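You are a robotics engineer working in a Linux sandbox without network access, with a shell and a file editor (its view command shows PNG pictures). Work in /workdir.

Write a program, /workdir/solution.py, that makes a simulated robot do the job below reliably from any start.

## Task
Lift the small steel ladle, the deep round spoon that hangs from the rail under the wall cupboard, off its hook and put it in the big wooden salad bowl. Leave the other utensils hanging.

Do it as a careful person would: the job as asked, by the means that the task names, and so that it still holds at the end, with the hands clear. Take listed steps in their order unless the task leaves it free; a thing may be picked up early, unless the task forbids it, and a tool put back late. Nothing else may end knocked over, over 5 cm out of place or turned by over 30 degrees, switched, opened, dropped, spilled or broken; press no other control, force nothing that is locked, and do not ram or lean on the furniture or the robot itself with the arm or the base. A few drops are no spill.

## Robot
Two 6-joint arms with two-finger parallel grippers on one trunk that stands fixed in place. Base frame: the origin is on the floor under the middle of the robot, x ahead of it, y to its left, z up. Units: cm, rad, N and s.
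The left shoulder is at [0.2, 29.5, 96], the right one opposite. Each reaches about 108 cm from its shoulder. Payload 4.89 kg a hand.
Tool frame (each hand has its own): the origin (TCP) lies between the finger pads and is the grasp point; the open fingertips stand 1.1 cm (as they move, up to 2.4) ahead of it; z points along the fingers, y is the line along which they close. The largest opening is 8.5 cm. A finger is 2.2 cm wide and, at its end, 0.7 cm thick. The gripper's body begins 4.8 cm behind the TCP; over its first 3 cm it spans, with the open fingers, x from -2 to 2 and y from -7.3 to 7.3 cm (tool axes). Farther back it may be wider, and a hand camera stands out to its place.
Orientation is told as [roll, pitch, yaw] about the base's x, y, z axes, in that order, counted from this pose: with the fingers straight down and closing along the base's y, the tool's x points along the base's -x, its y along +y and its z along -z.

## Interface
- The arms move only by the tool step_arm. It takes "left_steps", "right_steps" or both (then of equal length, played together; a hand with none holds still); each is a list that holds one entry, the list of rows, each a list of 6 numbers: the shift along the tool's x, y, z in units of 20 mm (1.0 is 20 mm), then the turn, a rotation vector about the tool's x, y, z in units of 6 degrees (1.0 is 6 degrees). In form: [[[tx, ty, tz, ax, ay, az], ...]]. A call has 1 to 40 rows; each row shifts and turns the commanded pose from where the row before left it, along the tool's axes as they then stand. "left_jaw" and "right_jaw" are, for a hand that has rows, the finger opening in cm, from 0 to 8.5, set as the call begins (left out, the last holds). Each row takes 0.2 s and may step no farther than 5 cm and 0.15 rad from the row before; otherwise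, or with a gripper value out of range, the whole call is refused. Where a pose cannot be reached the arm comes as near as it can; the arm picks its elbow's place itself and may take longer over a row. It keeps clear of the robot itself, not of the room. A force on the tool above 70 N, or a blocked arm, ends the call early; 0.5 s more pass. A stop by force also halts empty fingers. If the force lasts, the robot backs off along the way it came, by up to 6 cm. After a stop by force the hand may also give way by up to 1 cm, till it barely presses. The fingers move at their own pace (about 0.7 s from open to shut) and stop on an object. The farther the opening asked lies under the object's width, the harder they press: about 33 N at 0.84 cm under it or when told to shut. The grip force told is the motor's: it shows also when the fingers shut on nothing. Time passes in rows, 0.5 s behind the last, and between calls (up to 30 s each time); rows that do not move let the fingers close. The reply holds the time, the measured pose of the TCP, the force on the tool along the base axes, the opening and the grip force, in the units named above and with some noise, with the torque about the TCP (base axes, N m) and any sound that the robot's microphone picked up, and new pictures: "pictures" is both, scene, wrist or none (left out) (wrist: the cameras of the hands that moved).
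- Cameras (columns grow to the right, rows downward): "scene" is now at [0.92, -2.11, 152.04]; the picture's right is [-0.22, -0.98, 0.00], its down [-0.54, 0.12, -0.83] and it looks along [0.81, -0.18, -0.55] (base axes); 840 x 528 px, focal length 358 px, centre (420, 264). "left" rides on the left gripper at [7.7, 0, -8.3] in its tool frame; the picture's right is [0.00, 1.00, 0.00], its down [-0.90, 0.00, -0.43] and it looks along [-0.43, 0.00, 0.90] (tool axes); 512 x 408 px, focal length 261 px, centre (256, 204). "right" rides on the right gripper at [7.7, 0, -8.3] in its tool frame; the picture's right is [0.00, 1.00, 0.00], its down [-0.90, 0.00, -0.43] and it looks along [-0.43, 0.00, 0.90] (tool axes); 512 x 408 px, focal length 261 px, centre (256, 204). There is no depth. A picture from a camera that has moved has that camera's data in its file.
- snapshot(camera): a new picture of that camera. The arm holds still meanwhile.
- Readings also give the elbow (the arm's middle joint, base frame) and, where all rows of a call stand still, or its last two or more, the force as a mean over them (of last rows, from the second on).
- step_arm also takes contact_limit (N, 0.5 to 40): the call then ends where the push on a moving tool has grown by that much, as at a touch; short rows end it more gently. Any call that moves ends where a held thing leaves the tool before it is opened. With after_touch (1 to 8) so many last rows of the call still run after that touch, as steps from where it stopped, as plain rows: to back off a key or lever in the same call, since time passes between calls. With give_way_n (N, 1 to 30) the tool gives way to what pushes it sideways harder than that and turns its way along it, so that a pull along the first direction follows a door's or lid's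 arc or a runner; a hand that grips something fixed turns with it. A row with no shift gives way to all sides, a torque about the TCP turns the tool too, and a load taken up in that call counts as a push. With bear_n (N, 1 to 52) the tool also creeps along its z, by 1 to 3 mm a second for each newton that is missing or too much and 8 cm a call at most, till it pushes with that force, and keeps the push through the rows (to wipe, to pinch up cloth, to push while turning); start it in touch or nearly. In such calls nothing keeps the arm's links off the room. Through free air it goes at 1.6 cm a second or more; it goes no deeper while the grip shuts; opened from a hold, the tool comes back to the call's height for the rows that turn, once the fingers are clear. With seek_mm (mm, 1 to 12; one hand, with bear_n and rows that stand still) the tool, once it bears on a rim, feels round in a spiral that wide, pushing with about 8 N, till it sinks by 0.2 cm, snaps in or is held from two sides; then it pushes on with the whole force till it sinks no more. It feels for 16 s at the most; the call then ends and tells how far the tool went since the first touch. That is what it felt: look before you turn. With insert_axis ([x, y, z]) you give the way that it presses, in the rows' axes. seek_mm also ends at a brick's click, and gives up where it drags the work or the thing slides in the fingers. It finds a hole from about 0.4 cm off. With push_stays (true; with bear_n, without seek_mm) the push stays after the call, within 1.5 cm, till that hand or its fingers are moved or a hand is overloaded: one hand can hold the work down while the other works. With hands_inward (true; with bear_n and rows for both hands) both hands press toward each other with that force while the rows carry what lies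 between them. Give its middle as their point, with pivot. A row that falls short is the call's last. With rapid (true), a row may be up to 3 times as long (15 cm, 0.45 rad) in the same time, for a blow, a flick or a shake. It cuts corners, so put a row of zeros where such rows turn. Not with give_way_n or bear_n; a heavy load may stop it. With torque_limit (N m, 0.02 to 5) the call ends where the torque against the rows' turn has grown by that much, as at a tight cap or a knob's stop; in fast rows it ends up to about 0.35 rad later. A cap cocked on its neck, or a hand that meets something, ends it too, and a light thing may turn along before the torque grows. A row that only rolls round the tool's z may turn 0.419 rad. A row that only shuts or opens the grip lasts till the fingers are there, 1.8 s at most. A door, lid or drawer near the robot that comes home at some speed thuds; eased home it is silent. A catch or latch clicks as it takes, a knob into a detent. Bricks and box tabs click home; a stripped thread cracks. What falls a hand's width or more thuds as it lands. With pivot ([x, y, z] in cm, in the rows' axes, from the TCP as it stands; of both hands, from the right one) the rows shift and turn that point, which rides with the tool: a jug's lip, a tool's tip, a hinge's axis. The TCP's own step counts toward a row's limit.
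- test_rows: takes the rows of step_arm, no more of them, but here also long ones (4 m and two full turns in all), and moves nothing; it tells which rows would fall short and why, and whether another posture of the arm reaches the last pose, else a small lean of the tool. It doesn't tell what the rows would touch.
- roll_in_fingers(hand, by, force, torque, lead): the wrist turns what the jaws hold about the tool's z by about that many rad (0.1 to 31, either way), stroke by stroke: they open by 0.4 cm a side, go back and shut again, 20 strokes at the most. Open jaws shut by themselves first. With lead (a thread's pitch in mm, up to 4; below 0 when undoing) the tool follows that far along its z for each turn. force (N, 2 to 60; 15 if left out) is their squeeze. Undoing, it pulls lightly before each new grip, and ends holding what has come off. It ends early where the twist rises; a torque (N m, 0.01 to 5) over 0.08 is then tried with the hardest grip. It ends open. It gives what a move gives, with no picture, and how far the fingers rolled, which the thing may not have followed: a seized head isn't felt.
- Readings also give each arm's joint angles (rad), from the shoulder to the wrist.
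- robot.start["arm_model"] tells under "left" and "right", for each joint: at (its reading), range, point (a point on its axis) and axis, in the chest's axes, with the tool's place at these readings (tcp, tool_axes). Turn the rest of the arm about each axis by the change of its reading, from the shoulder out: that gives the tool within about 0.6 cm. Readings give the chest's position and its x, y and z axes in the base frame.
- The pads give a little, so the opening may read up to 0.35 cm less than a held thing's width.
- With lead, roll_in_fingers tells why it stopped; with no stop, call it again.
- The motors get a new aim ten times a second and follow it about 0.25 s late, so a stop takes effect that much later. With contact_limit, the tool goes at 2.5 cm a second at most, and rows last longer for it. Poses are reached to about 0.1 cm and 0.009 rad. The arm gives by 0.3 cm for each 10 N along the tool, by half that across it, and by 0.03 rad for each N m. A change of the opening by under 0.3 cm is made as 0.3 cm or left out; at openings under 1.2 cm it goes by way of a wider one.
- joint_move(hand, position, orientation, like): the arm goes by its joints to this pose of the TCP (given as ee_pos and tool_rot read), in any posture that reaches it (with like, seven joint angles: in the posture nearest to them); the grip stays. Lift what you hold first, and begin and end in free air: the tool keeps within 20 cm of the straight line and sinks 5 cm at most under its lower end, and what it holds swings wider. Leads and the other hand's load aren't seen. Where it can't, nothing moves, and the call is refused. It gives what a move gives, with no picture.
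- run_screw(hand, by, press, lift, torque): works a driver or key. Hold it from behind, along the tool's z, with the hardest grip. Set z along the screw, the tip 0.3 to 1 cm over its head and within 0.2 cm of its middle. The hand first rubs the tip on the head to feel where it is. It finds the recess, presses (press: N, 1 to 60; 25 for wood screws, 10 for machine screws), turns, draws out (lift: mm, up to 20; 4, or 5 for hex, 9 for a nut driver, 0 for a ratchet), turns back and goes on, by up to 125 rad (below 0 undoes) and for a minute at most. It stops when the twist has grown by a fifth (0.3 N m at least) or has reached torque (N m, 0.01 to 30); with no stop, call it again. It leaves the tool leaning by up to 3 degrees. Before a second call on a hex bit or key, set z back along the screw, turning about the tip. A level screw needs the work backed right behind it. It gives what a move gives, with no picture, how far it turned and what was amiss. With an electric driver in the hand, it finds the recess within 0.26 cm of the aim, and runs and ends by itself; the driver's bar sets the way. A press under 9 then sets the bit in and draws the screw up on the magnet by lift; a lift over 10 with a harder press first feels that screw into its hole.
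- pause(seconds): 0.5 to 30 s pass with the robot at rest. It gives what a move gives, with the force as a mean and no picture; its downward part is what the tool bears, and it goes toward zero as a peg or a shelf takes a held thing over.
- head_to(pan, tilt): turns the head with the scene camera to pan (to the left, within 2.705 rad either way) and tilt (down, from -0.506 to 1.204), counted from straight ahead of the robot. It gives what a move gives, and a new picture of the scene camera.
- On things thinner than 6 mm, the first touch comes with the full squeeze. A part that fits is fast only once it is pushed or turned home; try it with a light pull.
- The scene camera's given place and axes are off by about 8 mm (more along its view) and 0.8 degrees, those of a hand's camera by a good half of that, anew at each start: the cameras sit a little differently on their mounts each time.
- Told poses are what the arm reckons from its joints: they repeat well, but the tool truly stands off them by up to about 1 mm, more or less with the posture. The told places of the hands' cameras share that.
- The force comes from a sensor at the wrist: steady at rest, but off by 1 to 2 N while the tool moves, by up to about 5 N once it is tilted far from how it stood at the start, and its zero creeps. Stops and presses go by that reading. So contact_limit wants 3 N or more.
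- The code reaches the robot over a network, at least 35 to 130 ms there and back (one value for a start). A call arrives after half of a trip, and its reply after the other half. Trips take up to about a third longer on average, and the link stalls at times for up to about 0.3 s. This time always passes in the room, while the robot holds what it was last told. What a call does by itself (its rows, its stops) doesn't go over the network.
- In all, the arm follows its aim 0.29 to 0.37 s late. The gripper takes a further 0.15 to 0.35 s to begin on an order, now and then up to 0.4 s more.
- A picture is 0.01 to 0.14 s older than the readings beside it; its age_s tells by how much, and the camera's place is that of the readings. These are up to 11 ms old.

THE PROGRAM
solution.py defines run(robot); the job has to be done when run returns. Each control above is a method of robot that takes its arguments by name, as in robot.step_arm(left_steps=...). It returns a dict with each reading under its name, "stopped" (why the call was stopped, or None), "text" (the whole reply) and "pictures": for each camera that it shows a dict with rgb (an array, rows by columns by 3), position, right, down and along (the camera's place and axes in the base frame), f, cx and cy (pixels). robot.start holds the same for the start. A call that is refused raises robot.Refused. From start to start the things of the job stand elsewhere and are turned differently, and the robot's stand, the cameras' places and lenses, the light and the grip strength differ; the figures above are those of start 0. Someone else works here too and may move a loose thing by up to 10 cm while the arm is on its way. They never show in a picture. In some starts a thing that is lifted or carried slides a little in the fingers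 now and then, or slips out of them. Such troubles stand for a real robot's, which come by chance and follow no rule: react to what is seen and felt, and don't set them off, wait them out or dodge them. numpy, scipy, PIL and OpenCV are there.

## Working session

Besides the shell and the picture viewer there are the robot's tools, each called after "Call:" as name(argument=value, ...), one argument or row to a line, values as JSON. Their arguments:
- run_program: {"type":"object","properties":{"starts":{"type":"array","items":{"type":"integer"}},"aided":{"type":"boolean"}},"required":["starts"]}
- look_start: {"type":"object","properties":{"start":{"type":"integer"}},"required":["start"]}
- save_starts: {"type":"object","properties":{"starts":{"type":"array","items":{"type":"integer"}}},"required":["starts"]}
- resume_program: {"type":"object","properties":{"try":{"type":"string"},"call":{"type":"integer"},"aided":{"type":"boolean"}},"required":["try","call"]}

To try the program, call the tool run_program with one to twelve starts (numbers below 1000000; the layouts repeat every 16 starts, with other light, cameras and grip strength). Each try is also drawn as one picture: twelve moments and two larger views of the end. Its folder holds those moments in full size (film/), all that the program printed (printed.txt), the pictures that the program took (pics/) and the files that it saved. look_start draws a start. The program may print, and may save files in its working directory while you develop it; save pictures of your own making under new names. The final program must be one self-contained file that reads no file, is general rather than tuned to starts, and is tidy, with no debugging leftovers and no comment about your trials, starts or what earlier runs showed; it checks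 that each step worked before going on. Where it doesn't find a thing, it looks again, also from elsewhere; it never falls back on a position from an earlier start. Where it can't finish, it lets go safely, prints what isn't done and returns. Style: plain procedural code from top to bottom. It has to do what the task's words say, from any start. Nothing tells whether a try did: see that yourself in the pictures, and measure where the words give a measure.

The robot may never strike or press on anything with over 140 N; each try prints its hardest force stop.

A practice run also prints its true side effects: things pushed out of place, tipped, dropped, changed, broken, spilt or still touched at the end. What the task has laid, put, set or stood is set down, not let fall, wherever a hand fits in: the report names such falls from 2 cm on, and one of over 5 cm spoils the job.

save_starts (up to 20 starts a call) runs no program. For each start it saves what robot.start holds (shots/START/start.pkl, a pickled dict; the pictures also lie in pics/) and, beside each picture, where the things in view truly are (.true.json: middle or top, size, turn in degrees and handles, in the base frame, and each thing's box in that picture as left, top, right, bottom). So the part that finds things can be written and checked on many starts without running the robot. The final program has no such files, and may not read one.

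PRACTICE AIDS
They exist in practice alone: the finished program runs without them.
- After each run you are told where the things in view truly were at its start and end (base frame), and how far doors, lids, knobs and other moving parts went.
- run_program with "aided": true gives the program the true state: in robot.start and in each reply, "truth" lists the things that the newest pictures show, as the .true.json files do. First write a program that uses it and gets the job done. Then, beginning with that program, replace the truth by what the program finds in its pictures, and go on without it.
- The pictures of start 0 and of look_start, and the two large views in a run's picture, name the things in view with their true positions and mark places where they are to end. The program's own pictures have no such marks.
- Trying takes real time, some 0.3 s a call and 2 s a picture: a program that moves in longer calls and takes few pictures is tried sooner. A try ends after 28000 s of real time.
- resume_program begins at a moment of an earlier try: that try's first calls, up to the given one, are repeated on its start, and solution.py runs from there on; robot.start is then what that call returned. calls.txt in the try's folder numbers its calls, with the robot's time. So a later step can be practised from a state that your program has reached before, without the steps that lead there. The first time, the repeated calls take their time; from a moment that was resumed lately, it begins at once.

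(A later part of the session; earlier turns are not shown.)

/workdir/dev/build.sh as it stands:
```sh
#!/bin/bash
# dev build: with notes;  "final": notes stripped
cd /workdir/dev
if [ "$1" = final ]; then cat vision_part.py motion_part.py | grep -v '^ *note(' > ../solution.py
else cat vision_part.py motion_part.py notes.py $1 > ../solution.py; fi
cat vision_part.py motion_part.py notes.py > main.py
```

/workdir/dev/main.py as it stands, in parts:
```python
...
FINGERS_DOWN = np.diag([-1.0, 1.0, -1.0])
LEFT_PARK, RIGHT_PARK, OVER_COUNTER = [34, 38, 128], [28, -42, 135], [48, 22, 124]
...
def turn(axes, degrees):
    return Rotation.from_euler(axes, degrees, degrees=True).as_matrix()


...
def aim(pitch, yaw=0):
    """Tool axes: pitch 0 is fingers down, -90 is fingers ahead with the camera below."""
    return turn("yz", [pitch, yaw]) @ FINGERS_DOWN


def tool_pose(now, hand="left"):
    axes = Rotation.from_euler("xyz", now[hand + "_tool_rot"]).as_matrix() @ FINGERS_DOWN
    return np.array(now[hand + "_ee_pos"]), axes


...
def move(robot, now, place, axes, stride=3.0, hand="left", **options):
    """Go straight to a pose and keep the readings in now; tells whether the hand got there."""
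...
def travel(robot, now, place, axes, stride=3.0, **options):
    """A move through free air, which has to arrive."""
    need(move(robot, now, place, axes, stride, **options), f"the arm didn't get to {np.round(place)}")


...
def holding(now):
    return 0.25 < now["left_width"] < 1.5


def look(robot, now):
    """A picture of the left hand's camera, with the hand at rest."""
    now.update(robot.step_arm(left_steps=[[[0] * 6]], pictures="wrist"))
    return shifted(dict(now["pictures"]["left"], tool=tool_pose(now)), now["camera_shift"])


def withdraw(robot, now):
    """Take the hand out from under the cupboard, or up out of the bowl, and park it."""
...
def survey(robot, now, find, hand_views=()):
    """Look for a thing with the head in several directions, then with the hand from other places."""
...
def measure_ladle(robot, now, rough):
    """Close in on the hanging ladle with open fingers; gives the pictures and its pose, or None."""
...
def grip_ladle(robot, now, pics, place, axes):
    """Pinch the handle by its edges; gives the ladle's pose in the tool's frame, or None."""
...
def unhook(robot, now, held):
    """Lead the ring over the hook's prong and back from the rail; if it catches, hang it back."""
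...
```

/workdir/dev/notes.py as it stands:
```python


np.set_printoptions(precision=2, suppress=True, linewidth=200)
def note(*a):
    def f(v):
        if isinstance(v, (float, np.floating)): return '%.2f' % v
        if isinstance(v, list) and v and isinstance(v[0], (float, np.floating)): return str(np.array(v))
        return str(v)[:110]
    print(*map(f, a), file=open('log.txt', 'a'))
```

```bash
cd /workdir; for d in runs/012_*; do echo $d $(grep -E "^(yaw|lag|held|touch|jaw 0|filled|refine|hanging)" $d/log.txt | sed -E 's/^(held|refine|hanging) (....).*/\1 \2/; s/None//'); done | cut -c6-230; cut -c1-150 runs/012_start50/log.txt
```

```text
012_start32 hanging 0.24 hanging 0.30 hanging 0.30 refine 0.28 yaw -9 refine 0.30 jaw 0 0.77 24.60 held 0.40 lag -0.23 held 0.41 touch [0.03 0.09 1.75] filled 6.38
012_start45 hanging 0.30 hanging 0.45 hanging 0.44 refine 0.44 yaw 0 refine 0.44 jaw 0 0.76 42.90 held 0.40 lag -0.23 held 0.49 touch [ 0.17 0.05 -0.05] filled 3.97
012_start46 hanging 0.23 hanging 0.37 hanging 0.38 refine 0.39 yaw 0 refine 0.38 jaw 0 0.76 28.50 held 0.39 lag -0.06 held 0.42 touch [ 0.06 -0.03 -0.08] filled 5.56
012_start47 hanging 0.27 hanging 0.39 hanging 0.41 refine 0.42 yaw 0 refine 0.39 jaw 0 0.75 30.70 held 0.45 lag 0.10 held 0.46 touch [ 0.05 -0.04 0.25] filled 5.54
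012_start48 hanging 0.21 hanging 0.42 hanging 0.42 refine 0.44 yaw -7 refine 0.41 jaw 0 0.77 40.80 held 0.42 lag -0.03 held 0.41 touch [-0.1 0.08 -0.12] filled 6.44
012_start50 hanging 0.23 hanging 0.38 hanging 0.40 refine 0.42 yaw -7 refine 0.40 jaw 0 0.76 30.50 held 0.31 lag 0.42 held 0.31 touch [-0.07 -0.07 0.59] filled 2.97
012_start64 hanging 0.21 hanging 0.37 hanging 0.40 refine 0.36 yaw -9 refine 0.33 jaw 0 0.77 22.30 held 0.36 lag -0.02 held 0.49 touch [-0.01 -0.07 -0.03] filled 4.75
012_start66 hanging 0.25 hanging 0.39 hanging 0.43 refine 0.43 yaw -7 refine 0.41 jaw 0 0.76 30.90 held 0.43 lag 0.19 held 0.40 touch [-0.05 -0.08 2.16] filled 5.04
012_start80 hanging 0.22 hanging 0.28 hanging 0.33 refine 0.32 yaw -8 refine 0.32 jaw 0 0.74 34.60 held 0.43 lag 0.11 held 0.46 touch [ 0.01 -0.09 -0.09] filled 5.17
012_start82 hanging 0.24 hanging 0.37 hanging 0.39 refine 0.41 yaw -8 refine 0.40 jaw 0 0.77 23.40 held 0.45 lag -0.31 held 0.42 touch [0.11 0.04 0.05] filled 5.08
move right [ 28 -42 135] [ 27.86 -41.99 134.97] [-0.2  0.1 -0.2] 8.51 0.10 None
move left [ 34  38 128] [ 33.94  38.   127.96] [-0.4  0.1  0.3] 8.51 0.00 None
bowl 0.72 [56.3  11.76 97.67]
hanging 0.23 [ 98.67  -6.28 116.66] [0.02 0.03 0.23]
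move left [ 48  22 124] [ 48.01  21.98 124.01] [ 2.1  3.2 -0.9] 8.51 0.00 None
move left [ 72.67  -3.28 120.41] [ 72.63  -3.26 120.61] [ 3.9  6.1 -0.2] 8.51 0.00 None
hanging 0.38 [ 96.97  -4.54 116.93] [0.06 0.38 0.38]
move left [ 83.97  -3.54 121.68] [ 84.    -3.54 121.62] [ 3.5  6.7 -0.4] 8.51 0.10 None
hanging 0.40 [ 96.94  -4.81 116.16] [0.4 0.4 0.4]
refine 0.42 [ 97.53  -4.9  116.23] [ 0.58 -0.09  0.08 -0.66 -1.98  0.23]
yaw -7
jaw 4 4.05 0.00 None
move left [ 92.36  -4.84 121.05] [ 92.38  -4.82 121.03] [3.4 6.5 0.1] 4.05 0.00 None
refine 0.40 [ 97.69  -4.9  116.24] [ 0.16  0.    0.01 -0.05 -0.14 -0.05]
move left [ 98.37  -4.69 121.06] [ 98.39  -4.79 121.12] [3.8 5.8 0. ] 4.05 0.10 None
jaw 0 0.76 30.50 None
move left [ 98.38  -4.79 121.66] [ 98.4   -4.8  121.54] [ 3.8  6.4 -1. ] 0.76 29.90 None
move left [ 96.28  -4.79 123.41] [ 96.27  -4.86 123.48] [ 4.2  6.5 -0.8] 0.76 29.70 None
move left [ 93.38  -4.79 123.41] [ 93.35  -4.77 123.44] [ 4.4  6.2 -0.1] 0.76 30.00 None
held 0.31 [-0.19  0.21  0.54 -0.77 -1.99] [0.31 0.31 0.22 0.31]
lag 0.42
move left [ 88.38  -5.29 118.11] [ 88.41  -5.28 118.13] [ 3.9  6.4 -0.2] 0.76 29.60 None
move left [ 74.38  -4.79 117.11] [ 74.28  -4.79 117.15] [ 4.6  6.7 -0.5] 0.76 29.90 None
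move left [ 57.48  11.84 112.7 ] [ 57.46  11.75 112.67] [ 1.7  1.9 -1. ] 0.76 30.00 None
held 0.31 [ 0.05 -0.23  0.1  -0.69 -4.83] [0.31 0.31 0.2  0.17]
bowl 0.64 [56.27 11.76 97.67]
bowl 0.29 [56.11 12.77 97.01]
move left [ 57.32  13.09 103.1 ] [ 57.29  13.12 103.07] [ 0.7  1.9 -0.2] 0.76 30.20 None
move left [57.32 13.09 88.6 ] [57.25 13.02 91.69] [0.4 2.  0. ] 0.00 21.70 stopped in row 30 (left hand): the held thing left the tool; the commanded 
touch [-0.07 -0.07  0.59]
move left [ 57.25  13.02 105.1 ] [ 57.2  13.  105.1] [ 0.2  1.5 -0.9] 0.00 21.40 None
jaw 3 3.00 0.10 None
move left [ 57.2  13.  113. ] [ 57.22  13.05 113.03] [ 0.7  1.8 -0.9] 3.00 0.00 None
move left [ 34  38 128] [ 33.85  37.83 127.99] [ 0.   0.7 -0.1] 8.51 0.10 None
bowl 0.72 [56.29 11.76 97.67]
filled 2.97
```

```bash
cd /workdir; for s in 32 66; do echo == $s; grep -A14 "^lag" runs/012_start$s/log.txt | cut -c1-150; tail -9 runs/012_start$s/calls.txt | tr '\n' ';'; done; grep -l "left the tool" runs/*/log.txt; ls runs/012_start66/film runs/012_start66/pics | grep png | tr '\n' ' '
```

```text
== 32
lag -0.23
move left [ 88.6   -5.15 118.05] [ 88.52  -5.15 118.09] [-0.4 -0.8 -5.5] 0.77 24.90 None
move left [ 74.6   -4.65 117.05] [ 74.58  -4.58 117.  ] [-0.6 -1.2 -5.5] 0.77 25.10 None
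move left [ 55.27   4.21 110.62] [ 55.23   4.15 110.56] [-0.3 -0.5 -2.2] 0.77 25.50 None
held 0.41 [ 0.18 -0.37 -0.12 -0.51 -6.45] [0.41 0.2  0.25 0.25]
bowl 0.79 [53.58  3.81 96.29]
bowl 0.37 [54.42  3.88 97.04]
move left [ 56.35   4.62 102.25] [ 56.38   4.58 102.25] [-0.2 -0.4 -2.2] 0.77 24.70 None
move left [56.35  4.62 87.75] [56.38  4.71 92.  ] [-0.7 -0.3 -1.7] 0.00 17.10 stopped in row 27 (left hand): the held thing left the tool; the command
touch [0.03 0.09 1.75]
move left [ 56.38   4.71 104.25] [ 56.39   4.68 104.2 ] [-0.6 -0.5 -2.3] 0.00 17.10 None
jaw 3 2.99 0.00 None
move left [ 56.38   4.68 113.  ] [ 56.38   4.72 113.05] [-0.5  0.2 -2.1] 2.99 0.10 None
move left [ 34  38 128] [ 33.82  37.76 128.04] [ 0.4 -0.4  0.1] 8.51 0.00 None
bowl 0.86 [53.58  3.8  96.3 ]
32 43.0 s step_arm;33 44.2 s head_to;34 46.1 s step_arm;35 51.8 s step_arm;36 53.8 s step_arm;37 55.5 s step_arm;38 57.2 s step_arm;39 60.8 s step_arm;40 61.9 s head_to;== 66
lag 0.19
move left [ 88.32  -5.23 117.97] [ 88.31  -5.23 117.95] [ 0.2 -3.9  1.1] 0.76 30.70 None
move left [ 74.32  -4.73 116.97] [ 74.35  -4.65 117.  ] [ 1.1 -3.8  0.6] 0.76 30.20 None
move left [ 57.65  12.41 111.11] [ 57.73  12.53 111.12] [ 0.9 -1.4  0.2] 0.76 30.60 None
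held 0.40 [ 0.02 -0.04 -0.15  0.03 -0.21] [0.4  0.35 0.32 0.33]
bowl 0.71 [56.04 12.16 96.56]
bowl 0.27 [56.01 12.83 97.04]
move left [ 57.69  13.12 102.43] [ 57.69  13.04 102.5 ] [ 0.5 -1.   1. ] 0.76 30.80 None
move left [57.69 13.12 87.93] [57.64 13.04 92.59] [ 0.6 -1.2  0.8] 0.00 23.70 stopped in row 25 (left hand): the held thing left the tool; the command
touch [-0.05 -0.08  2.16]
move left [ 57.64  13.04 104.43] [ 57.61  13.05 104.37] [ 0.4 -1.2  0.4] 0.00 24.80 None
jaw 3 3.00 0.00 None
move left [ 57.61  13.05 113.  ] [ 57.6   13.04 112.98] [ 0.2 -1.2 -0.1] 3.00 0.10 None
move left [ 34  38 128] [ 34.    38.05 127.96] [ 0.6 -0.5 -0.2] 8.48 0.10 None
bowl 0.81 [56.1  12.16 96.56]
30 45.2 s step_arm;31 46.6 s head_to;32 48.5 s step_arm;33 54.0 s step_arm;34 55.9 s step_arm;35 57.7 s step_arm;36 59.4 s step_arm;37 62.8 s step_arm;38 63.9 s head_to;runs/012_start32/log.txt
runs/012_start50/log.txt
runs/012_start66/log.txt
00_0s.png 01_5s.png 02_8s.png 03_14s.png 04_21s.png 05_27s.png 06_39s.png 07_44s.png 08_47s.png 09_54s.png 10_64s.png 11_64s.png 000_left.png 000_right.png 000_scene.png 004_scene.png 005_scene.png 009_left.png 011_left.png 023_left.png 031_left.png 037_left.png 038_scene.png 047_scene.png 
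```

```bash
cd /workdir/dev; cat > creep.py <<'E'

import json
def run(robot):
    global squarest_grip
    now = dict(robot.start, camera_shift=np.zeros(3))
    B=[t for t in robot.start['truth'] if 'bowl' in t['name']][0]['centre']
    yaw={47.0:-9,51.2:-7,51.3:-5,46.2:-3,44.7:0}[round(B[0],1)]
    squarest_grip=lambda *a: aim(-90,yaw)
    travel(robot, now, RIGHT_PARK, FINGERS_DOWN, hand="right")
    withdraw(robot, now)
    bowl = survey(robot, now, find_bowl)
    held = grip_ladle(robot, now, *measure_ladle(robot, now, survey(robot, now, find_hanging_ladle)))
    t0=now['time']
    def show():
        look(robot, now)
        t=[t for t in now['truth'] if t['name']=='small ladle']
        print('%.0fs w%.2f'%(now['time']-t0,now['left_width']), t and (t[0]['yaw'],t[0]['tilt']),end='; ')
    print('yaw',yaw,now['left_gripper_force']); show()
    held = unhook(robot, now, held)
    for i in range(8):
        show(); now.update(robot.pause(seconds=5))
        if not holding(now): break
    withdraw(robot, now)
    robot.head_to(pan=2.5,tilt=-0.4)
E
./build.sh creep.py
```

```text
(no output)
```

Call:
run_program(
  starts=[1,3,5,6,14],
  aided=true,
)

```text
start 1: the program ran to its end; ended at 103 s after 41 calls; force stops 0; side effects: ladle was dropped, not set down; picture: runs/013_start1/film.png
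truly, at the start (base frame, cm): small ladle middle [87.5, 0.2, 122.6], turned -90.0 degrees; wooden salad bowl middle [47.0, 9.0, 91.5], turned -90.0 degrees; first screen leaf middle [65.4, -9.0, 105.5], turned to 0.0 degrees (shut 0.0, open 165.0); paper towel box door middle [72.6, 12.0, 134.3], turned to 0.0 degrees (shut 0.0, open 100.0)
truly, at the end (base frame, cm): small ladle middle [56.6, 32.9, 89.7], turned -65.0 degrees; wooden salad bowl middle [47.0, 9.0, 91.5], turned -90.0 degrees
truly, parts that move: first screen leaf turns from 0 (shut) to 165 (open) degrees: 0 at the start, 0 to 0 on the way, 0 at the end; paper towel box door turns from 0 (shut) to 100 (open) degrees: 0 at the start, 0 to 0 on the way, 0 at the end; ninth rack link turns from 0 (shut) to 85 (open) degrees: -0 at the start, -0 to -0 on the way, -0 at the end; eighth rack link turns from 0 (shut) to 85 (open) degrees: -0 at the start, -0 to -0 on the way, -0 at the end; silicone tipped tongs arm turns from 0 (shut) to 12 (open) degrees: -0 at the start, -0 to -0 on the way, -0 at the end; seventh rack link turns from 0 (shut) to 85 (open) degrees: 0 at the start, 0 to 0 on the way, 0 at the end; sixth rack link turns from 0 (shut) to 85 (open) degrees: -0 at the start, -0 to -0 on the way, -0 at the end; fifth rack link turns from 0 (shut) to 85 (open) degrees: -0 at the start, -0 to -0 on the way, -0 at the end
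yaw -9 24.5
1s w0.76 (-89.0, 42); 14s w0.76 (-89.0, 42); 21s w0.76 (-89.0, 42); 27s w0.76 (-89.0, 42); 34s w0.76 (-88.0, 42); 40s w0.76 (-88.0, 42); 47s w0.76 (-88.0, 42); 54s w0.76 (-88.0, 42); 60s w0.76 (-88.0, 42);

start 3: the program ran to its end; ended at 100 s after 41 calls; force stops 0; side effects: none; picture: runs/013_start3/film.png
truly, at the start (base frame, cm): small ladle middle [92.5, 0.2, 122.6], turned -90.0 degrees; wooden salad bowl middle [51.2, 9.0, 91.5], turned -90.0 degrees; paper towel box door middle [77.6, 11.9, 134.3], turned to 0.0 degrees (shut 0.0, open 100.0)
truly, at the end (base frame, cm): small ladle middle [58.9, 36.5, 89.2], turned -55.0 degrees; wooden salad bowl middle [51.2, 9.0, 91.5], turned -90.0 degrees
truly, parts that move: paper towel box door turns from 0 (shut) to 100 (open) degrees: 0 at the start, 0 to 0 on the way, 0 at the end; first screen leaf turns from 0 (shut) to 165 (open) degrees: 0 at the start, 0 to 0 on the way, 0 at the end; ninth rack link turns from 0 (shut) to 85 (open) degrees: -0 at the start, -0 to -0 on the way, -0 at the end; eighth rack link turns from 0 (shut) to 85 (open) degrees: -0 at the start, -0 to -0 on the way, -0 at the end; seventh rack link turns from 0 (shut) to 85 (open) degrees: 0 at the start, 0 to 0 on the way, 0 at the end; second screen leaf turns from 0 (shut) to 85 (open) degrees: 0 at the start, 0 to 0 on the way, 0 at the end; silicone tipped tongs arm turns from 0 (shut) to 12 (open) degrees: -0 at the start, -0 to -0 on the way, -0 at the end; third screen leaf turns from 0 (shut) to 165 (open) degrees: -0 at the start, -0 to -0 on the way, -0 at the end
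yaw -7 32.0
1s w0.78 (-90.0, 42); 13s w0.78 (-90.0, 43); 20s w0.78 (-90.0, 43); 26s w0.78 (-90.0, 43); 33s w0.78 (-90.0, 43); 39s w0.78 (-89.0, 43); 45s w0.78 (-89.0, 43); 52s w0.78 (-89.0, 43); 58s w0.78 (-89.0, 43);

start 5: the program ran to its end; ended at 101 s after 41 calls; force stops 0; side effects: ladle was dropped, not set down; picture: runs/013_start5/film.png
truly, at the start (base frame, cm): small ladle middle [92.5, 0.2, 122.6], turned -90.0 degrees; wooden salad bowl middle [51.3, 9.0, 91.5], turned -90.0 degrees; paper towel box door middle [77.6, 11.9, 134.3], turned to 0.0 degrees (shut 0.0, open 100.0); first screen leaf middle [70.4, -9.0, 105.5], turned to 0.0 degrees (shut 0.0, open 165.0)
truly, at the end (base frame, cm): small ladle middle [55.4, 27.7, 87.5], turned 131.0 degrees; wooden salad bowl middle [51.3, 9.0, 91.5], turned -90.0 degrees
truly, parts that move: paper towel box door turns from 0 (shut) to 100 (open) degrees: 0 at the start, 0 to 0 on the way, 0 at the end; first screen leaf turns from 0 (shut) to 165 (open) degrees: 0 at the start, 0 to 0 on the way, 0 at the end; ninth rack link turns from 0 (shut) to 85 (open) degrees: -0 at the start, -0 to -0 on the way, -0 at the end; eighth rack link turns from 0 (shut) to 85 (open) degrees: -0 at the start, -0 to -0 on the way, -0 at the end; seventh rack link turns from 0 (shut) to 85 (open) degrees: 0 at the start, 0 to 0 on the way, 0 at the end; second screen leaf turns from 0 (shut) to 85 (open) degrees: 0 at the start, 0 to 0 on the way, 0 at the end; silicone tipped tongs arm turns from 0 (shut) to 12 (open) degrees: -0 at the start, -0 to -0 on the way, -0 at the end; third screen leaf turns from 0 (shut) to 165 (open) degrees: -0 at the start, -0 to -0 on the way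, -0 at the end
yaw -5 39.1
1s w0.76 (-88.0, 42); 14s w0.76 (-88.0, 42); 20s w0.76 (-87.0, 42); 27s w0.76 (-87.0, 42); 33s w0.76 (-87.0, 42); 40s w0.76 (-87.0, 42); 46s w0.76 (-87.0, 42); 53s w0.76 (-87.0, 42); 60s w0.76 (-87.0, 42);

start 6: the program ran to its end; ended at 100 s after 41 calls; force stops 0; side effects: none; picture: runs/013_start6/film.png
truly, at the start (base frame, cm): small ladle middle [87.5, 0.2, 122.6], turned -90.0 degrees; wooden salad bowl middle [46.2, 9.0, 91.5], turned -90.0 degrees; paper towel box door middle [72.6, 11.9, 134.3], turned to 0.0 degrees (shut 0.0, open 100.0); first screen leaf middle [65.4, -9.0, 105.5], turned to 0.0 degrees (shut 0.0, open 165.0); paper towel middle [76.7, 11.5, 129.7], its own corners [[78.7, 19.0, 127.7], [78.4, 4.0, 127.7], [73.4, 4.0, 130.1], [73.4, 19.0, 130.1]], 74% lying open
truly, at the end (base frame, cm): small ladle middle [57.3, 22.5, 88.3], turned -97.0 degrees; wooden salad bowl middle [46.2, 9.0, 91.5], turned -90.0 degrees
truly, parts that move: paper towel box door turns from 0 (shut) to 100 (open) degrees: 0 at the start, 0 to 0 on the way, 0 at the end; first screen leaf turns from 0 (shut) to 165 (open) degrees: 0 at the start, 0 to 0 on the way, 0 at the end; ninth rack link turns from 0 (shut) to 85 (open) degrees: -0 at the start, -0 to -0 on the way, -0 at the end; eighth rack link turns from 0 (shut) to 85 (open) degrees: -0 at the start, -0 to -0 on the way, -0 at the end; silicone tipped tongs arm turns from 0 (shut) to 12 (open) degrees: -0 at the start, -0 to -0 on the way, -0 at the end; seventh rack link turns from 0 (shut) to 85 (open) degrees: 0 at the start, 0 to 0 on the way, 0 at the end; sixth rack link turns from 0 (shut) to 85 (open) degrees: -0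 at the start, -0 to -0 on the way, -0 at the end; fifth rack link turns from 0 (shut) to 85 (open) degrees: -0 at the start, -0 to -0 on the way, -0 at the end
yaw -3 42.6
1s w0.76 (-89.0, 42); 14s w0.76 (-89.0, 43); 20s w0.76 (-89.0, 43); 27s w0.76 (-89.0, 43); 33s w0.76 (-89.0, 43); 40s w0.76 (-89.0, 43); 46s w0.76 (-88.0, 43); 53s w0.76 (-88.0, 43); 59s w0.76 (-88.0, 43);

start 14: the program ran to its end; ended at 101 s after 41 calls; force stops 0; side effects: ladle was dropped, not set down; picture: runs/013_start14/film.png
truly, at the start (base frame, cm): small ladle middle [87.5, 0.2, 122.6], turned -90.0 degrees; wooden salad bowl middle [44.7, 9.0, 91.5], turned -90.0 degrees; paper towel box door middle [72.6, 11.9, 134.3], turned to 0.0 degrees (shut 0.0, open 100.0); first screen leaf middle [65.4, -9.0, 105.5], turned to 0.0 degrees (shut 0.0, open 165.0)
truly, at the end (base frame, cm): small ladle middle [47.6, 41.7, 89.2], turned -161.0 degrees; wooden salad bowl middle [44.7, 9.0, 91.5], turned -90.0 degrees
truly, parts that move: paper towel box door turns from 0 (shut) to 100 (open) degrees: 0 at the start, 0 to 0 on the way, 0 at the end; first screen leaf turns from 0 (shut) to 165 (open) degrees: 0 at the start, 0 to 0 on the way, 0 at the end; ninth rack link turns from 0 (shut) to 85 (open) degrees: -0 at the start, -0 to -0 on the way, -0 at the end; eighth rack link turns from 0 (shut) to 85 (open) degrees: -0 at the start, -0 to -0 on the way, -0 at the end; silicone tipped tongs arm turns from 0 (shut) to 12 (open) degrees: -0 at the start, -0 to -0 on the way, -0 at the end; seventh rack link turns from 0 (shut) to 85 (open) degrees: 0 at the start, 0 to 0 on the way, 0 at the end; sixth rack link turns from 0 (shut) to 85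 (open) degrees: -0 at the start, -0 to -0 on the way, -0 at the end; fifth rack link turns from 0 (shut) to 85 (open) degrees: -0 at the start, -0 to -0 on the way, -0 at the end
yaw 0 31.4
1s w0.76 (-88.0, 42); 14s w0.76 (-88.0, 42); 20s w0.76 (-88.0, 42); 27s w0.76 (-88.0, 42); 33s w0.76 (-88.0, 42); 40s w0.76 (-88.0, 42); 46s w0.76 (-88.0, 42); 53s w0.76 (-88.0, 42); 59s w0.76 (-88.0, 42);
```

```bash
cd /workdir/dev; cat > desc.py <<'E'

def run(robot):
    now = dict(robot.start, camera_shift=np.zeros(3))
    p,R=tool_pose(now)
    def show():
        look(robot, now)
        t=[t for t in now['truth'] if t['name']=='small ladle']
        q,Q=tool_pose(now)
        print('%.0fs z%.1f w%.2f'%(now['time'],q[2],now['left_width']), t and (np.round(Q.T@(t[0]['centre']-q),1),t[0]['yaw'],t[0]['tilt']),now['left_contact_force'])
    show()
    for z in (96,94,93.4,92.8,92.2,91.6,91,90.4,90):
        move(robot,now,[*p[:2],z],R,0.4,contact_limit=3); show()
        if now['left_width']<.2: break
    robot.head_to(pan=2.5,tilt=-0.4)
E
./build.sh desc.py
```

```text
(no output)
```

Call:
resume_program(
  try="012_start66",
  call=32,
  aided=true,
)

```text
start 66: the program ran to its end; ended at 62 s after 8 calls; force stops 0; side effects: none; picture: runs/014_start66/film.png
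truly, at the start (base frame, cm): small ladle middle [97.5, -4.8, 122.6], turned -90.0 degrees; wooden salad bowl middle [56.2, 12.9, 91.5], turned -87.0 degrees
truly, at the end (base frame, cm): small ladle middle [59.0, 12.6, 91.7], turned -89.0 degrees; wooden salad bowl middle [56.2, 12.9, 91.5], turned -87.0 degrees; ninth rack link middle [73.1, 23.5, 86.4], turned to -0.0 degrees (shut 0.0, open 85.0); eighth rack link middle [73.1, 26.8, 86.4], turned to -0.0 degrees (shut 0.0, open 85.0); seventh rack link middle [73.1, 30.1, 86.4], turned to 0.0 degrees (shut 0.0, open 85.0); sixth rack link middle [73.1, 33.4, 86.4], turned to -0.0 degrees (shut 0.0, open 85.0); fifth rack link middle [73.1, 36.8, 86.4], turned to -0.0 degrees (shut 0.0, open 85.0); drinking glass middle [87.5, 12.9, 92.0], turned -90.0 degrees; fourth rack link middle [73.1, 40.1, 86.4], turned to 0.0 degrees (shut 0.0, open 85.0); first screen leaf middle [75.4, -14.0, 105.5], turned to 0.0 degrees (shut 0.0, open 165.0); steel washing-up basin middle [76.2, 46.8, 73.2], turned -90.0 degrees; left pan support middle [72.5, -29.2, 92.1], turned -90.0 degrees; second screen leaf middle [90.6, -14.1, 105.5], turned to 0.0 degrees (shut 0.0, open 85.0)
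truly, parts that move: paper towel box door turns from 0 (shut) to 100 (open) degrees: 0 at the start, 0 to 0 on the way, 0 at the end; first screen leaf turns from 0 (shut) to 165 (open) degrees: 0 at the start, 0 to 0 on the way, 0 at the end; second screen leaf turns from 0 (shut) to 85 (open) degrees: 0 at the start, 0 to 0 on the way, 0 at the end; silicone tipped tongs arm turns from 0 (shut) to 12 (open) degrees: -0 at the start, -0 to -0 on the way, -0 at the end; third screen leaf turns from 0 (shut) to 165 (open) degrees: -0 at the start, -0 to -0 on the way, -0 at the end; ninth rack link turns from 0 (shut) to 85 (open) degrees: -0 at the start, -0 to -0 on the way, -0 at the end; eighth rack link turns from 0 (shut) to 85 (open) degrees: -0 at the start, -0 to -0 on the way, -0 at the end; seventh rack link turns from 0 (shut) to 85 (open) degrees: 0 at the start, 0 to 0 on the way, 0 at the end
50s z102.5 w0.76 (array([-1.6, -0.2, -0.8]), -89.0, 23) [0.3, -1.1, 1.0]
55s z96.0 w0.76 (array([-1.6, -0.2, -0.8]), -89.0, 23) [0.2, -1.4, 0.6]
57s z94.0 w0.76 (array([-1.6, -0.2, -0.8]), -88.0, 23) [0.5, -1.7, 0.4]
59s z93.4 w0.00 (array([-0.5, -0.3,  2.1]), -89.0, 25) [0.5, -1.3, 1.2]
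```

```bash
cd /workdir/dev; cat > desc.py <<'E'

def run(robot):
    now = dict(robot.start, camera_shift=np.zeros(3))
    p,R=tool_pose(now)
    def show(pic=False):
        q,Q=tool_pose(now)
        print('%.0fs'%now['time'],q,'w%.2f'%now['left_width'],now['left_gripper_force'],now['left_contact_force'],now['left_moment'],(now['stopped'] or '')[:70],now.get('sound'))
    for d,a in (([0,0,6],0),([-4,0,0],15),([0,3,5],-15),([-3,-3,0],10),([0,0,0],0)):
        move(robot,now,p+d,turn('y',a)@R,4); show()
    for z in (96,94.2,93.9,93.6,93.3,93,92.5,92,91.5,91,90.4):
        move(robot,now,[p[0]-1.5,p[1],z],R,0.4,contact_limit=3); show()
        if now['left_width']<.2: print(now['text'][-400:]); break
    robot.head_to(pan=2.5,tilt=-0.4)
E
./build.sh desc.py
```

```text
(no output)
```

Call:
resume_program(
  try="012_start66",
  call=32,
)

```text
start 66: the program ran to its end; ended at 74 s after 17 calls; force stops 0; side effects: ladle is still touched; salad bowl is still touched; picture: runs/015_start66/film.png
truly, at the start (base frame, cm): small ladle middle [97.5, -4.8, 122.6], turned -90.0 degrees; wooden salad bowl middle [56.2, 12.9, 91.5], turned -87.0 degrees
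truly, at the end (base frame, cm): small ladle middle [57.2, 12.7, 93.2], turned -85.0 degrees; wooden salad bowl middle [56.2, 12.9, 91.5], turned -87.0 degrees; ninth rack link middle [73.1, 23.5, 86.4], turned to -0.0 degrees (shut 0.0, open 85.0); eighth rack link middle [73.1, 26.8, 86.4], turned to -0.0 degrees (shut 0.0, open 85.0); seventh rack link middle [73.1, 30.1, 86.4], turned to 0.0 degrees (shut 0.0, open 85.0); sixth rack link middle [73.1, 33.4, 86.4], turned to -0.0 degrees (shut 0.0, open 85.0); fifth rack link middle [73.1, 36.8, 86.4], turned to -0.0 degrees (shut 0.0, open 85.0); drinking glass middle [87.5, 12.9, 92.0], turned -90.0 degrees; fourth rack link middle [73.1, 40.1, 86.4], turned to 0.0 degrees (shut 0.0, open 85.0); third rack link middle [73.1, 43.4, 86.4], turned to 0.0 degrees (shut 0.0, open 85.0); first screen leaf middle [75.4, -14.0, 105.5], turned to 0.0 degrees (shut 0.0, open 165.0); steel spoon rest middle [88.0, -3.8, 86.6], turned -82.0 degrees; second rack link middle [73.1, 46.7, 86.4], turned to -0.0 degrees (shut 0.0, open 85.0); first rack link middle [73.1, 50.0, 86.4], turned to -0.0 degrees (shut 0.0, open 85.0); roll-up drying rack middle [73.1, 53.4, 86.4], turned -90.0 degrees; steel washing-up basin middle [76.2, 46.8, 73.2], turned -90.0 degrees
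truly, parts that move: ninth rack link turns from 0 (shut) to 85 (open) degrees: -0 at the start, -0 to -0 on the way, -0 at the end; eighth rack link turns from 0 (shut) to 85 (open) degrees: -0 at the start, -0 to -0 on the way, -0 at the end; seventh rack link turns from 0 (shut) to 85 (open) degrees: 0 at the start, 0 to 0 on the way, 0 at the end; sixth rack link turns from 0 (shut) to 85 (open) degrees: -0 at the start, -0 to -0 on the way, -0 at the end; first screen leaf turns from 0 (shut) to 165 (open) degrees: 0 at the start, 0 to 0 on the way, 0 at the end; fifth rack link turns from 0 (shut) to 85 (open) degrees: -0 at the start, -0 to -0 on the way, -0 at the end; fourth rack link turns from 0 (shut) to 85 (open) degrees: 0 at the start, 0 to 0 on the way, 0 at the end; third rack link turns from 0 (shut) to 85 (open) degrees: 0 at the start, 0 to 0 on the way, 0 at the end
50s [ 57.68  13.14 108.45] w0.76 30.6 [0.3, -1.5, -0.3] [0.18, 0.04, 0.09]  None
51s [ 53.72  13.01 102.55] w0.76 30.9 [0.3, -0.9, -0.3] [0.14, 0.04, 0.03]  None
53s [ 57.68  16.08 107.47] w0.76 30.5 [0.2, -2.3, -0.2] [0.25, 0.02, 0.21]  None
54s [ 54.64  10.03 102.47] w0.76 31.2 [0.7, -0.7, -0.1] [0.1, 0.11, 0.04]  None
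56s [ 57.76  13.09 102.57] w0.76 30.8 [-0.4, -1.4, 0.0] [0.19, -0.04, 0.11]  None
60s [56.15 13.17 95.87] w0.76 30.6 [0.6, -1.7, 0.5] [0.23, 0.13, 0.12]  None
61s [56.19 13.09 94.23] w0.76 30.9 [0.6, -1.1, 0.0] [0.15, 0.09, 0.07]  None
62s [56.14 12.98 93.82] w0.76 30.6 [0.4, -1.1, 0.1] [0.15, 0.07, 0.08]  None
63s [56.15 13.11 93.6 ] w0.76 30.9 [0.4, -1.3, 0.2] [0.17, 0.08, 0.09]  None
64s [56.24 13.05 93.28] w0.76 30.6 [0.4, -0.9, 0.6] [0.11, 0.11, 0.06]  None
65s [56.14 13.09 93.06] w0.76 30.9 [0.3, -1.2, 0.4] [0.16, 0.09, 0.08]  None
66s [56.23 13.1  92.46] w0.76 30.6 [0.2, -1.6, 0.6] [0.21, 0.09, 0.11]  None
67s [56.16 13.02 92.06] w0.76 31.5 [0.4, -1.3, 0.6] [0.17, 0.12, 0.08]  None
69s [56.18 12.99 91.85] w0.76 30.9 [0.5, -1.4, 0.7] [0.2, 0.16, 0.08] stopped in row 2 (left hand): the force on the tool changed by as much None
70s [56.18 13.01 91.73] w0.76 30.9 [0.7, -1.6, 0.5] [0.21, 0.08, 0.1] stopped in row 3 (left hand): the force on the tool changed by as much None
71s [56.2  13.06 91.73] w0.76 31.1 [1.5, -1.5, 0.0] [0.18, 0.13, 0.08] stopped in row 2 (left hand): the force on the tool changed by as much None
```

```bash
cd /workdir/dev; cat > desc.py <<'E'

def run(robot):
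    now = dict(robot.start, camera_shift=np.zeros(3))
    p,R=tool_pose(now)
    def show(pic=False):
        q,Q=tool_pose(now)
        print('%.0fs'%now['time'],q,'w%.2f'%now['left_width'],now['left_contact_force'],(now['stopped'] or '')[:70])
    move(robot,now,p+[0,0,8],R,3)
    move(robot,now,[52,-7,110],R,3); show()
    for z in (100,96,94,93,92,91,90,89):
        move(robot,now,[52,-7,z],R,0.4,contact_limit=3); show()
        if now['left_width']<.2 or now['stopped']: print(now['text'][-200:]); break
    robot.head_to(pan=2.5,tilt=-0.4)
E
./build.sh desc.py
```

```text
(no output)
```

Call:
resume_program(
  try="012_start66",
  call=32,
)

```text
start 66: the program ran to its end; ended at 72 s after 11 calls; force stops 0; side effects: ladle is still touched; picture: runs/016_start66/film.png
truly, at the start (base frame, cm): small ladle middle [97.5, -4.8, 122.6], turned -90.0 degrees; wooden salad bowl middle [56.2, 12.9, 91.5], turned -87.0 degrees
truly, at the end (base frame, cm): small ladle middle [53.2, -7.3, 91.3], turned -86.0 degrees; wooden salad bowl middle [56.2, 12.9, 91.5], turned -87.0 degrees; first screen leaf middle [75.4, -14.0, 105.5], turned to 0.0 degrees (shut 0.0, open 165.0); left pan support middle [72.5, -29.2, 92.1], turned -90.0 degrees; steel spoon rest middle [88.0, -3.8, 86.6], turned -82.0 degrees; ninth rack link middle [73.1, 23.5, 86.4], turned to -0.0 degrees (shut 0.0, open 85.0); eighth rack link middle [73.1, 26.8, 86.4], turned to -0.0 degrees (shut 0.0, open 85.0); drinking glass middle [87.5, 12.9, 92.0], turned -90.0 degrees; second screen leaf middle [90.6, -14.1, 105.5], turned to 0.0 degrees (shut 0.0, open 85.0); seventh rack link middle [73.1, 30.1, 86.4], turned to 0.0 degrees (shut 0.0, open 85.0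); oil cupboard door middle [47.3, -0.5, 45.9], turned to 0.0 degrees (shut 0.0, open 100.0)
truly, parts that move: ninth rack link turns from 0 (shut) to 85 (open) degrees: -0 at the start, -0 to -0 on the way, -0 at the end; eighth rack link turns from 0 (shut) to 85 (open) degrees: -0 at the start, -0 to -0 on the way, -0 at the end; seventh rack link turns from 0 (shut) to 85 (open) degrees: 0 at the start, 0 to 0 on the way, 0 at the end; sixth rack link turns from 0 (shut) to 85 (open) degrees: -0 at the start, -0 to -0 on the way, -0 at the end; first screen leaf turns from 0 (shut) to 165 (open) degrees: 0 at the start, 0 to 0 on the way, 0 at the end; fifth rack link turns from 0 (shut) to 85 (open) degrees: -0 at the start, -0 to -0 on the way, -0 at the end; fourth rack link turns from 0 (shut) to 85 (open) degrees: 0 at the start, 0 to 0 on the way, 0 at the end; third rack link turns from 0 (shut) to 85 (open) degrees: 0 at the start, 0 to 0 on the way, 0 at the end
52s [ 52.19  -7.07 110.07] w0.76 [0.7, -0.6, -0.2] 
58s [52.03 -7.01 99.97] w0.76 [0.1, -1.2, 0.5] 
61s [52.01 -7.02 95.93] w0.76 [0.3, -1.7, 0.6] 
62s [51.96 -7.03 94.02] w0.76 [0.0, -1.0, 0.2] 
64s [52.03 -7.03 93.03] w0.76 [0.1, -1.6, 0.7] 
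65s [51.98 -6.95 91.95] w0.76 [-0.1, -1.3, 0.1] 
66s [52.01 -6.97 90.98] w0.76 [0.2, -1.9, 0.6] 
68s [52.03 -7.04 90.07] w0.76 [-0.4, -1.5, -0.3] 
69s [51.99 -6.95 89.81] w0.76 [0.0, -1.3, -0.2] stopped in row 3 (left hand): the force on the tool changed by as much
01, 1.0]]
head pan, tilt: [0.051, 0.52]
stopped in row 3 (left hand): the force on the tool changed by as much as was asked; the commanded pose now lies on the row's line, as far along as the tool got
```

```bash
cd /workdir/dev; cat > skew.py <<'E'

squarest_grip=lambda *a: aim(-90,-8)
E
./build.sh skew.py
```

```text
(no output)
```

Call:
run_program(
  starts=[14,17,20,21,23,24,25,26],
)

```text
start 14: the program ran to its end; ended at 62 s after 29 calls; force stops 0; side effects: none; picture: runs/017_start14/film.png
truly, at the start (base frame, cm): small ladle middle [87.5, 0.2, 122.6], turned -90.0 degrees; wooden salad bowl middle [44.7, 9.0, 91.5], turned -90.0 degrees; paper towel box door middle [72.6, 11.9, 134.3], turned to 0.0 degrees (shut 0.0, open 100.0); first screen leaf middle [65.4, -9.0, 105.5], turned to 0.0 degrees (shut 0.0, open 165.0)
truly, at the end (base frame, cm): small ladle middle [47.5, 9.0, 91.8], turned -88.0 degrees; wooden salad bowl middle [44.7, 9.0, 91.5], turned -90.0 degrees
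truly, parts that move: paper towel box door turns from 0 (shut) to 100 (open) degrees: 0 at the start, 0 to 0 on the way, 0 at the end; first screen leaf turns from 0 (shut) to 165 (open) degrees: 0 at the start, 0 to 0 on the way, 0 at the end; ninth rack link turns from 0 (shut) to 85 (open) degrees: -0 at the start, -0 to -0 on the way, -0 at the end; eighth rack link turns from 0 (shut) to 85 (open) degrees: -0 at the start, -0 to -0 on the way, -0 at the end; silicone tipped tongs arm turns from 0 (shut) to 12 (open) degrees: -0 at the start, -0 to -0 on the way, -0 at the end; seventh rack link turns from 0 (shut) to 85 (open) degrees: 0 at the start, 0 to 0 on the way, 0 at the end; sixth rack link turns from 0 (shut) to 85 (open) degrees: -0 at the start, -0 to -0 on the way, -0 at the end; fifth rack link turns from 0 (shut) to 85 (open) degrees: -0 at the start, -0 to -0 on the way, -0 at the end
Done: the ladle lies in the bowl.

start 17: the program ran to its end; ended at 64 s after 29 calls; force stops 0; side effects: none; picture: runs/017_start17/film.png
truly, at the start (base frame, cm): small ladle middle [87.5, 0.2, 122.6], turned -90.0 degrees; wooden salad bowl middle [47.0, 9.0, 91.5], turned -90.0 degrees; paper towel box door middle [72.6, 12.0, 134.3], turned to 0.0 degrees (shut 0.0, open 100.0); first screen leaf middle [65.4, -9.0, 105.5], turned to 0.0 degrees (shut 0.0, open 165.0); paper towel middle [76.7, 11.5, 129.7], its own corners [[78.7, 19.0, 127.7], [78.4, 4.0, 127.7], [73.4, 4.0, 130.1], [73.4, 19.0, 130.1]], 74% lying open
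truly, at the end (base frame, cm): small ladle middle [49.8, 8.9, 91.7], turned -88.0 degrees; wooden salad bowl middle [47.0, 9.0, 91.5], turned -90.0 degrees
truly, parts that move: paper towel box door turns from 0 (shut) to 100 (open) degrees: 0 at the start, 0 to 0 on the way, 0 at the end; first screen leaf turns from 0 (shut) to 165 (open) degrees: 0 at the start, 0 to 0 on the way, 0 at the end; ninth rack link turns from 0 (shut) to 85 (open) degrees: -0 at the start, -0 to -0 on the way, -0 at the end; eighth rack link turns from 0 (shut) to 85 (open) degrees: -0 at the start, -0 to -0 on the way, -0 at the end; silicone tipped tongs arm turns from 0 (shut) to 12 (open) degrees: -0 at the start, -0 to -0 on the way, -0 at the end; seventh rack link turns from 0 (shut) to 85 (open) degrees: 0 at the start, 0 to 0 on the way, 0 at the end; sixth rack link turns from 0 (shut) to 85 (open) degrees: -0 at the start, -0 to -0 on the way, -0 at the end; fifth rack link turns from 0 (shut) to 85 (open) degrees: -0 at the start, -0 to -0 on the way, -0 at the end
Done: the ladle lies in the bowl.

start 20: the program ran to its end; ended at 62 s after 29 calls; force stops 0; side effects: none; picture: runs/017_start20/film.png
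truly, at the start (base frame, cm): small ladle middle [92.5, -4.8, 122.6], turned -90.0 degrees; wooden salad bowl middle [51.0, 4.0, 91.5], turned -90.0 degrees; paper towel box door middle [77.6, 6.9, 134.3], turned to 0.0 degrees (shut 0.0, open 100.0)
truly, at the end (base frame, cm): small ladle middle [53.6, 3.6, 91.6], turned -88.0 degrees; wooden salad bowl middle [51.0, 4.0, 91.5], turned -90.0 degrees
truly, parts that move: paper towel box door turns from 0 (shut) to 100 (open) degrees: 0 at the start, 0 to 0 on the way, 0 at the end; ninth rack link turns from 0 (shut) to 85 (open) degrees: -0 at the start, -0 to -0 on the way, -0 at the end; eighth rack link turns from 0 (shut) to 85 (open) degrees: -0 at the start, -0 to -0 on the way, -0 at the end; seventh rack link turns from 0 (shut) to 85 (open) degrees: 0 at the start, 0 to 0 on the way, 0 at the end; sixth rack link turns from 0 (shut) to 85 (open) degrees: -0 at the start, -0 to -0 on the way, -0 at the end; first screen leaf turns from 0 (shut) to 165 (open) degrees: 0 at the start, 0 to 0 on the way, 0 at the end; second screen leaf turns from 0 (shut) to 85 (open) degrees: 0 at the start, 0 to 0 on the way, 0 at the end; silicone tipped tongs arm turns from 0 (shut) to 12 (open) degrees: -0 at the start, -0 to -0 on the way, -0 at the end
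Done: the ladle lies in the bowl.

start 21: the program ran to its end; ended at 61 s after 29 calls; force stops 0; side effects: none; picture: runs/017_start21/film.png
truly, at the start (base frame, cm): small ladle middle [92.5, 0.2, 122.6], turned -90.0 degrees; wooden salad bowl middle [51.3, 9.0, 91.5], turned -90.0 degrees; paper towel box door middle [77.6, 11.9, 134.3], turned to 0.0 degrees (shut 0.0, open 100.0)
truly, at the end (base frame, cm): small ladle middle [53.8, 8.7, 91.6], turned -88.0 degrees; wooden salad bowl middle [51.3, 9.0, 91.5], turned -90.0 degrees
truly, parts that move: paper towel box door turns from 0 (shut) to 100 (open) degrees: 0 at the start, 0 to 0 on the way, 0 at the end; first screen leaf turns from 0 (shut) to 165 (open) degrees: 0 at the start, 0 to 0 on the way, 0 at the end; ninth rack link turns from 0 (shut) to 85 (open) degrees: -0 at the start, -0 to -0 on the way, -0 at the end; eighth rack link turns from 0 (shut) to 85 (open) degrees: -0 at the start, -0 to -0 on the way, -0 at the end; seventh rack link turns from 0 (shut) to 85 (open) degrees: 0 at the start, 0 to 0 on the way, 0 at the end; second screen leaf turns from 0 (shut) to 85 (open) degrees: 0 at the start, 0 to 0 on the way, 0 at the end; silicone tipped tongs arm turns from 0 (shut) to 12 (open) degrees: -0 at the start, -0 to -0 on the way, -0 at the end; third screen leaf turns from 0 (shut) to 165 (open) degrees: -0 at the start, -0 to -0 on the way, -0 at the end
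Done: the ladle lies in the bowl.

start 23: the program ran to its end; ended at 65 s after 30 calls; force stops 0; side effects: none; picture: runs/017_start23/film.png
truly, at the start (base frame, cm): small ladle middle [92.5, -4.8, 122.6], turned -90.0 degrees; wooden salad bowl middle [57.0, 8.1, 91.5], turned -90.0 degrees; paper towel box door middle [77.6, 6.9, 134.3], turned to 0.0 degrees (shut 0.0, open 100.0); first screen leaf middle [70.4, -14.0, 105.5], turned to 0.0 degrees (shut 0.0, open 165.0)
truly, at the end (base frame, cm): small ladle middle [59.7, 8.5, 91.7], turned -88.0 degrees; wooden salad bowl middle [57.0, 8.1, 91.5], turned -90.0 degrees
truly, parts that move: paper towel box door turns from 0 (shut) to 100 (open) degrees: 0 at the start, 0 to 0 on the way, 0 at the end; first screen leaf turns from 0 (shut) to 165 (open) degrees: 0 at the start, 0 to 0 on the way, 0 at the end; ninth rack link turns from 0 (shut) to 85 (open) degrees: -0 at the start, -0 to -0 on the way, -0 at the end; eighth rack link turns from 0 (shut) to 85 (open) degrees: -0 at the start, -0 to -0 on the way, -0 at the end; seventh rack link turns from 0 (shut) to 85 (open) degrees: 0 at the start, 0 to 0 on the way, 0 at the end; sixth rack link turns from 0 (shut) to 85 (open) degrees: -0 at the start, -0 to -0 on the way, -0 at the end; fifth rack link turns from 0 (shut) to 85 (open) degrees: -0 at the start, -0 to -0 on the way, -0 at the end; second screen leaf turns from 0 (shut) to 85 (open) degrees: 0 at the start, 0 to 0 on the way, 0 at the end
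Done: the ladle lies in the bowl.

start 24: the program ran to its end; ended at 62 s after 29 calls; force stops 0; side effects: none; picture: runs/017_start24/film.png
truly, at the start (base frame, cm): small ladle middle [92.5, 0.2, 122.6], turned -90.0 degrees; wooden salad bowl middle [51.3, 12.5, 91.5], turned -176.0 degrees; paper towel box door middle [77.6, 12.0, 134.3], turned to 0.0 degrees (shut 0.0, open 100.0); first screen leaf middle [70.4, -9.0, 105.5], turned to 0.0 degrees (shut 0.0, open 165.0)
truly, at the end (base frame, cm): small ladle middle [54.1, 12.8, 91.7], turned -88.0 degrees; wooden salad bowl middle [51.3, 12.5, 91.5], turned -176.0 degrees
truly, parts that move: paper towel box door turns from 0 (shut) to 100 (open) degrees: 0 at the start, 0 to 0 on the way, 0 at the end; first screen leaf turns from 0 (shut) to 165 (open) degrees: 0 at the start, 0 to 0 on the way, 0 at the end; ninth rack link turns from 0 (shut) to 85 (open) degrees: -0 at the start, -0 to -0 on the way, -0 at the end; eighth rack link turns from 0 (shut) to 85 (open) degrees: -0 at the start, -0 to -0 on the way, -0 at the end; seventh rack link turns from 0 (shut) to 85 (open) degrees: 0 at the start, 0 to 0 on the way, 0 at the end; second screen leaf turns from 0 (shut) to 85 (open) degrees: 0 at the start, 0 to 0 on the way, 0 at the end; silicone tipped tongs arm turns from 0 (shut) to 12 (open) degrees: -0 at the start, -0 to -0 on the way, -0 at the end; third screen leaf turns from 0 (shut) to 165 (open) degrees: -0 at the start, -0 to -0 on the way, -0 at the end
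Done: the ladle lies in the bowl.

start 25: the program ran to its end; ended at 62 s after 29 calls; force stops 0; side effects: none; picture: runs/017_start25/film.png
truly, at the start (base frame, cm): small ladle middle [92.5, -4.8, 122.6], turned -90.0 degrees; wooden salad bowl middle [52.1, 7.0, 91.5], turned 101.0 degrees; paper towel box door middle [77.6, 6.9, 134.3], turned to 0.0 degrees (shut 0.0, open 100.0)
truly, at the end (base frame, cm): small ladle middle [55.0, 7.0, 91.8], turned -88.0 degrees; wooden salad bowl middle [52.1, 7.0, 91.5], turned 101.0 degrees
truly, parts that move: paper towel box door turns from 0 (shut) to 100 (open) degrees: 0 at the start, 0 to 0 on the way, 0 at the end; ninth rack link turns from 0 (shut) to 85 (open) degrees: -0 at the start, -0 to -0 on the way, -0 at the end; eighth rack link turns from 0 (shut) to 85 (open) degrees: -0 at the start, -0 to -0 on the way, -0 at the end; seventh rack link turns from 0 (shut) to 85 (open) degrees: 0 at the start, 0 to 0 on the way, 0 at the end; sixth rack link turns from 0 (shut) to 85 (open) degrees: -0 at the start, -0 to -0 on the way, -0 at the end; first screen leaf turns from 0 (shut) to 165 (open) degrees: 0 at the start, 0 to 0 on the way, 0 at the end; second screen leaf turns from 0 (shut) to 85 (open) degrees: 0 at the start, 0 to 0 on the way, 0 at the end; silicone tipped tongs arm turns from 0 (shut) to 12 (open) degrees: -0 at the start, -0 to -0 on the way, -0 at the end
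Done: the ladle lies in the bowl.

start 26: the program ran to its end; ended at 61 s after 29 calls; force stops 0; side effects: none; picture: runs/017_start26/film.png
truly, at the start (base frame, cm): small ladle middle [92.5, 5.2, 122.6], turned -90.0 degrees; wooden salad bowl middle [51.6, 14.0, 91.5], turned -90.0 degrees; first screen leaf middle [70.4, -4.0, 105.5], turned to 0.0 degrees (shut 0.0, open 165.0)
truly, at the end (base frame, cm): small ladle middle [54.4, 13.9, 91.8], turned -88.0 degrees; wooden salad bowl middle [51.6, 14.0, 91.5], turned -90.0 degrees
truly, parts that move: first screen leaf turns from 0 (shut) to 165 (open) degrees: 0 at the start, 0 to 0 on the way, 0 at the end; paper towel box door turns from 0 (shut) to 100 (open) degrees: 0 at the start, 0 to 0 on the way, 0 at the end; ninth rack link turns from 0 (shut) to 85 (open) degrees: -0 at the start, -0 to -0 on the way, -0 at the end; second screen leaf turns from 0 (shut) to 85 (open) degrees: 0 at the start, 0 to 0 on the way, 0 at the end; silicone tipped tongs arm turns from 0 (shut) to 12 (open) degrees: -0 at the start, -0 to -0 on the way, -0 at the end; third screen leaf turns from 0 (shut) to 165 (open) degrees: -0 at the start, -0 to -0 on the way, -0 at the end; eighth rack link turns from 0 (shut) to 85 (open) degrees: -0 at the start, -0 to -0 on the way, -0 at the end; seventh rack link turns from 0 (shut) to 85 (open) degrees: 0 at the start, 0 to 0 on the way, 0 at the end
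Done: the ladle lies in the bowl.
```

```bash
cd /workdir; for d in runs/017_*; do echo $d $(grep -E "^(lag|touch|jaw 0|filled)" $d/log.txt | sed -E 's/None//') $(grep -c "left the tool" $d/log.txt); done | cut -c6-230
```

```text
017_start14 jaw 0 0.76 30.60 lag 0.12 touch [-0.03 -0. 0.14] filled 5.66 0
017_start17 jaw 0 0.77 38.70 lag -0.22 touch [ 0.04 0.14 -0.12] filled 5.04 0
017_start20 jaw 0 0.75 34.50 lag 0.34 touch [-0.06 -0.1 -0.06] filled 5.86 0
017_start21 jaw 0 0.75 31.80 lag 0.27 touch [-0.01 -0.16 -0.12] filled 5.25 0
017_start23 jaw 0 0.75 27.60 lag -0.18 touch [0.05 0.16 1.83] filled 5.49 1
017_start24 jaw 0 0.77 25.80 lag 0.34 touch [-0.05 0.05 0.04] filled 4.76 0
017_start25 jaw 0 0.76 28.90 lag 0.45 touch [0.15 0.05 0.01] filled 4.12 0
017_start26 jaw 0 0.75 32.60 lag -0.11 touch [-0.15 -0.03 0.01] filled 5.63 0
```

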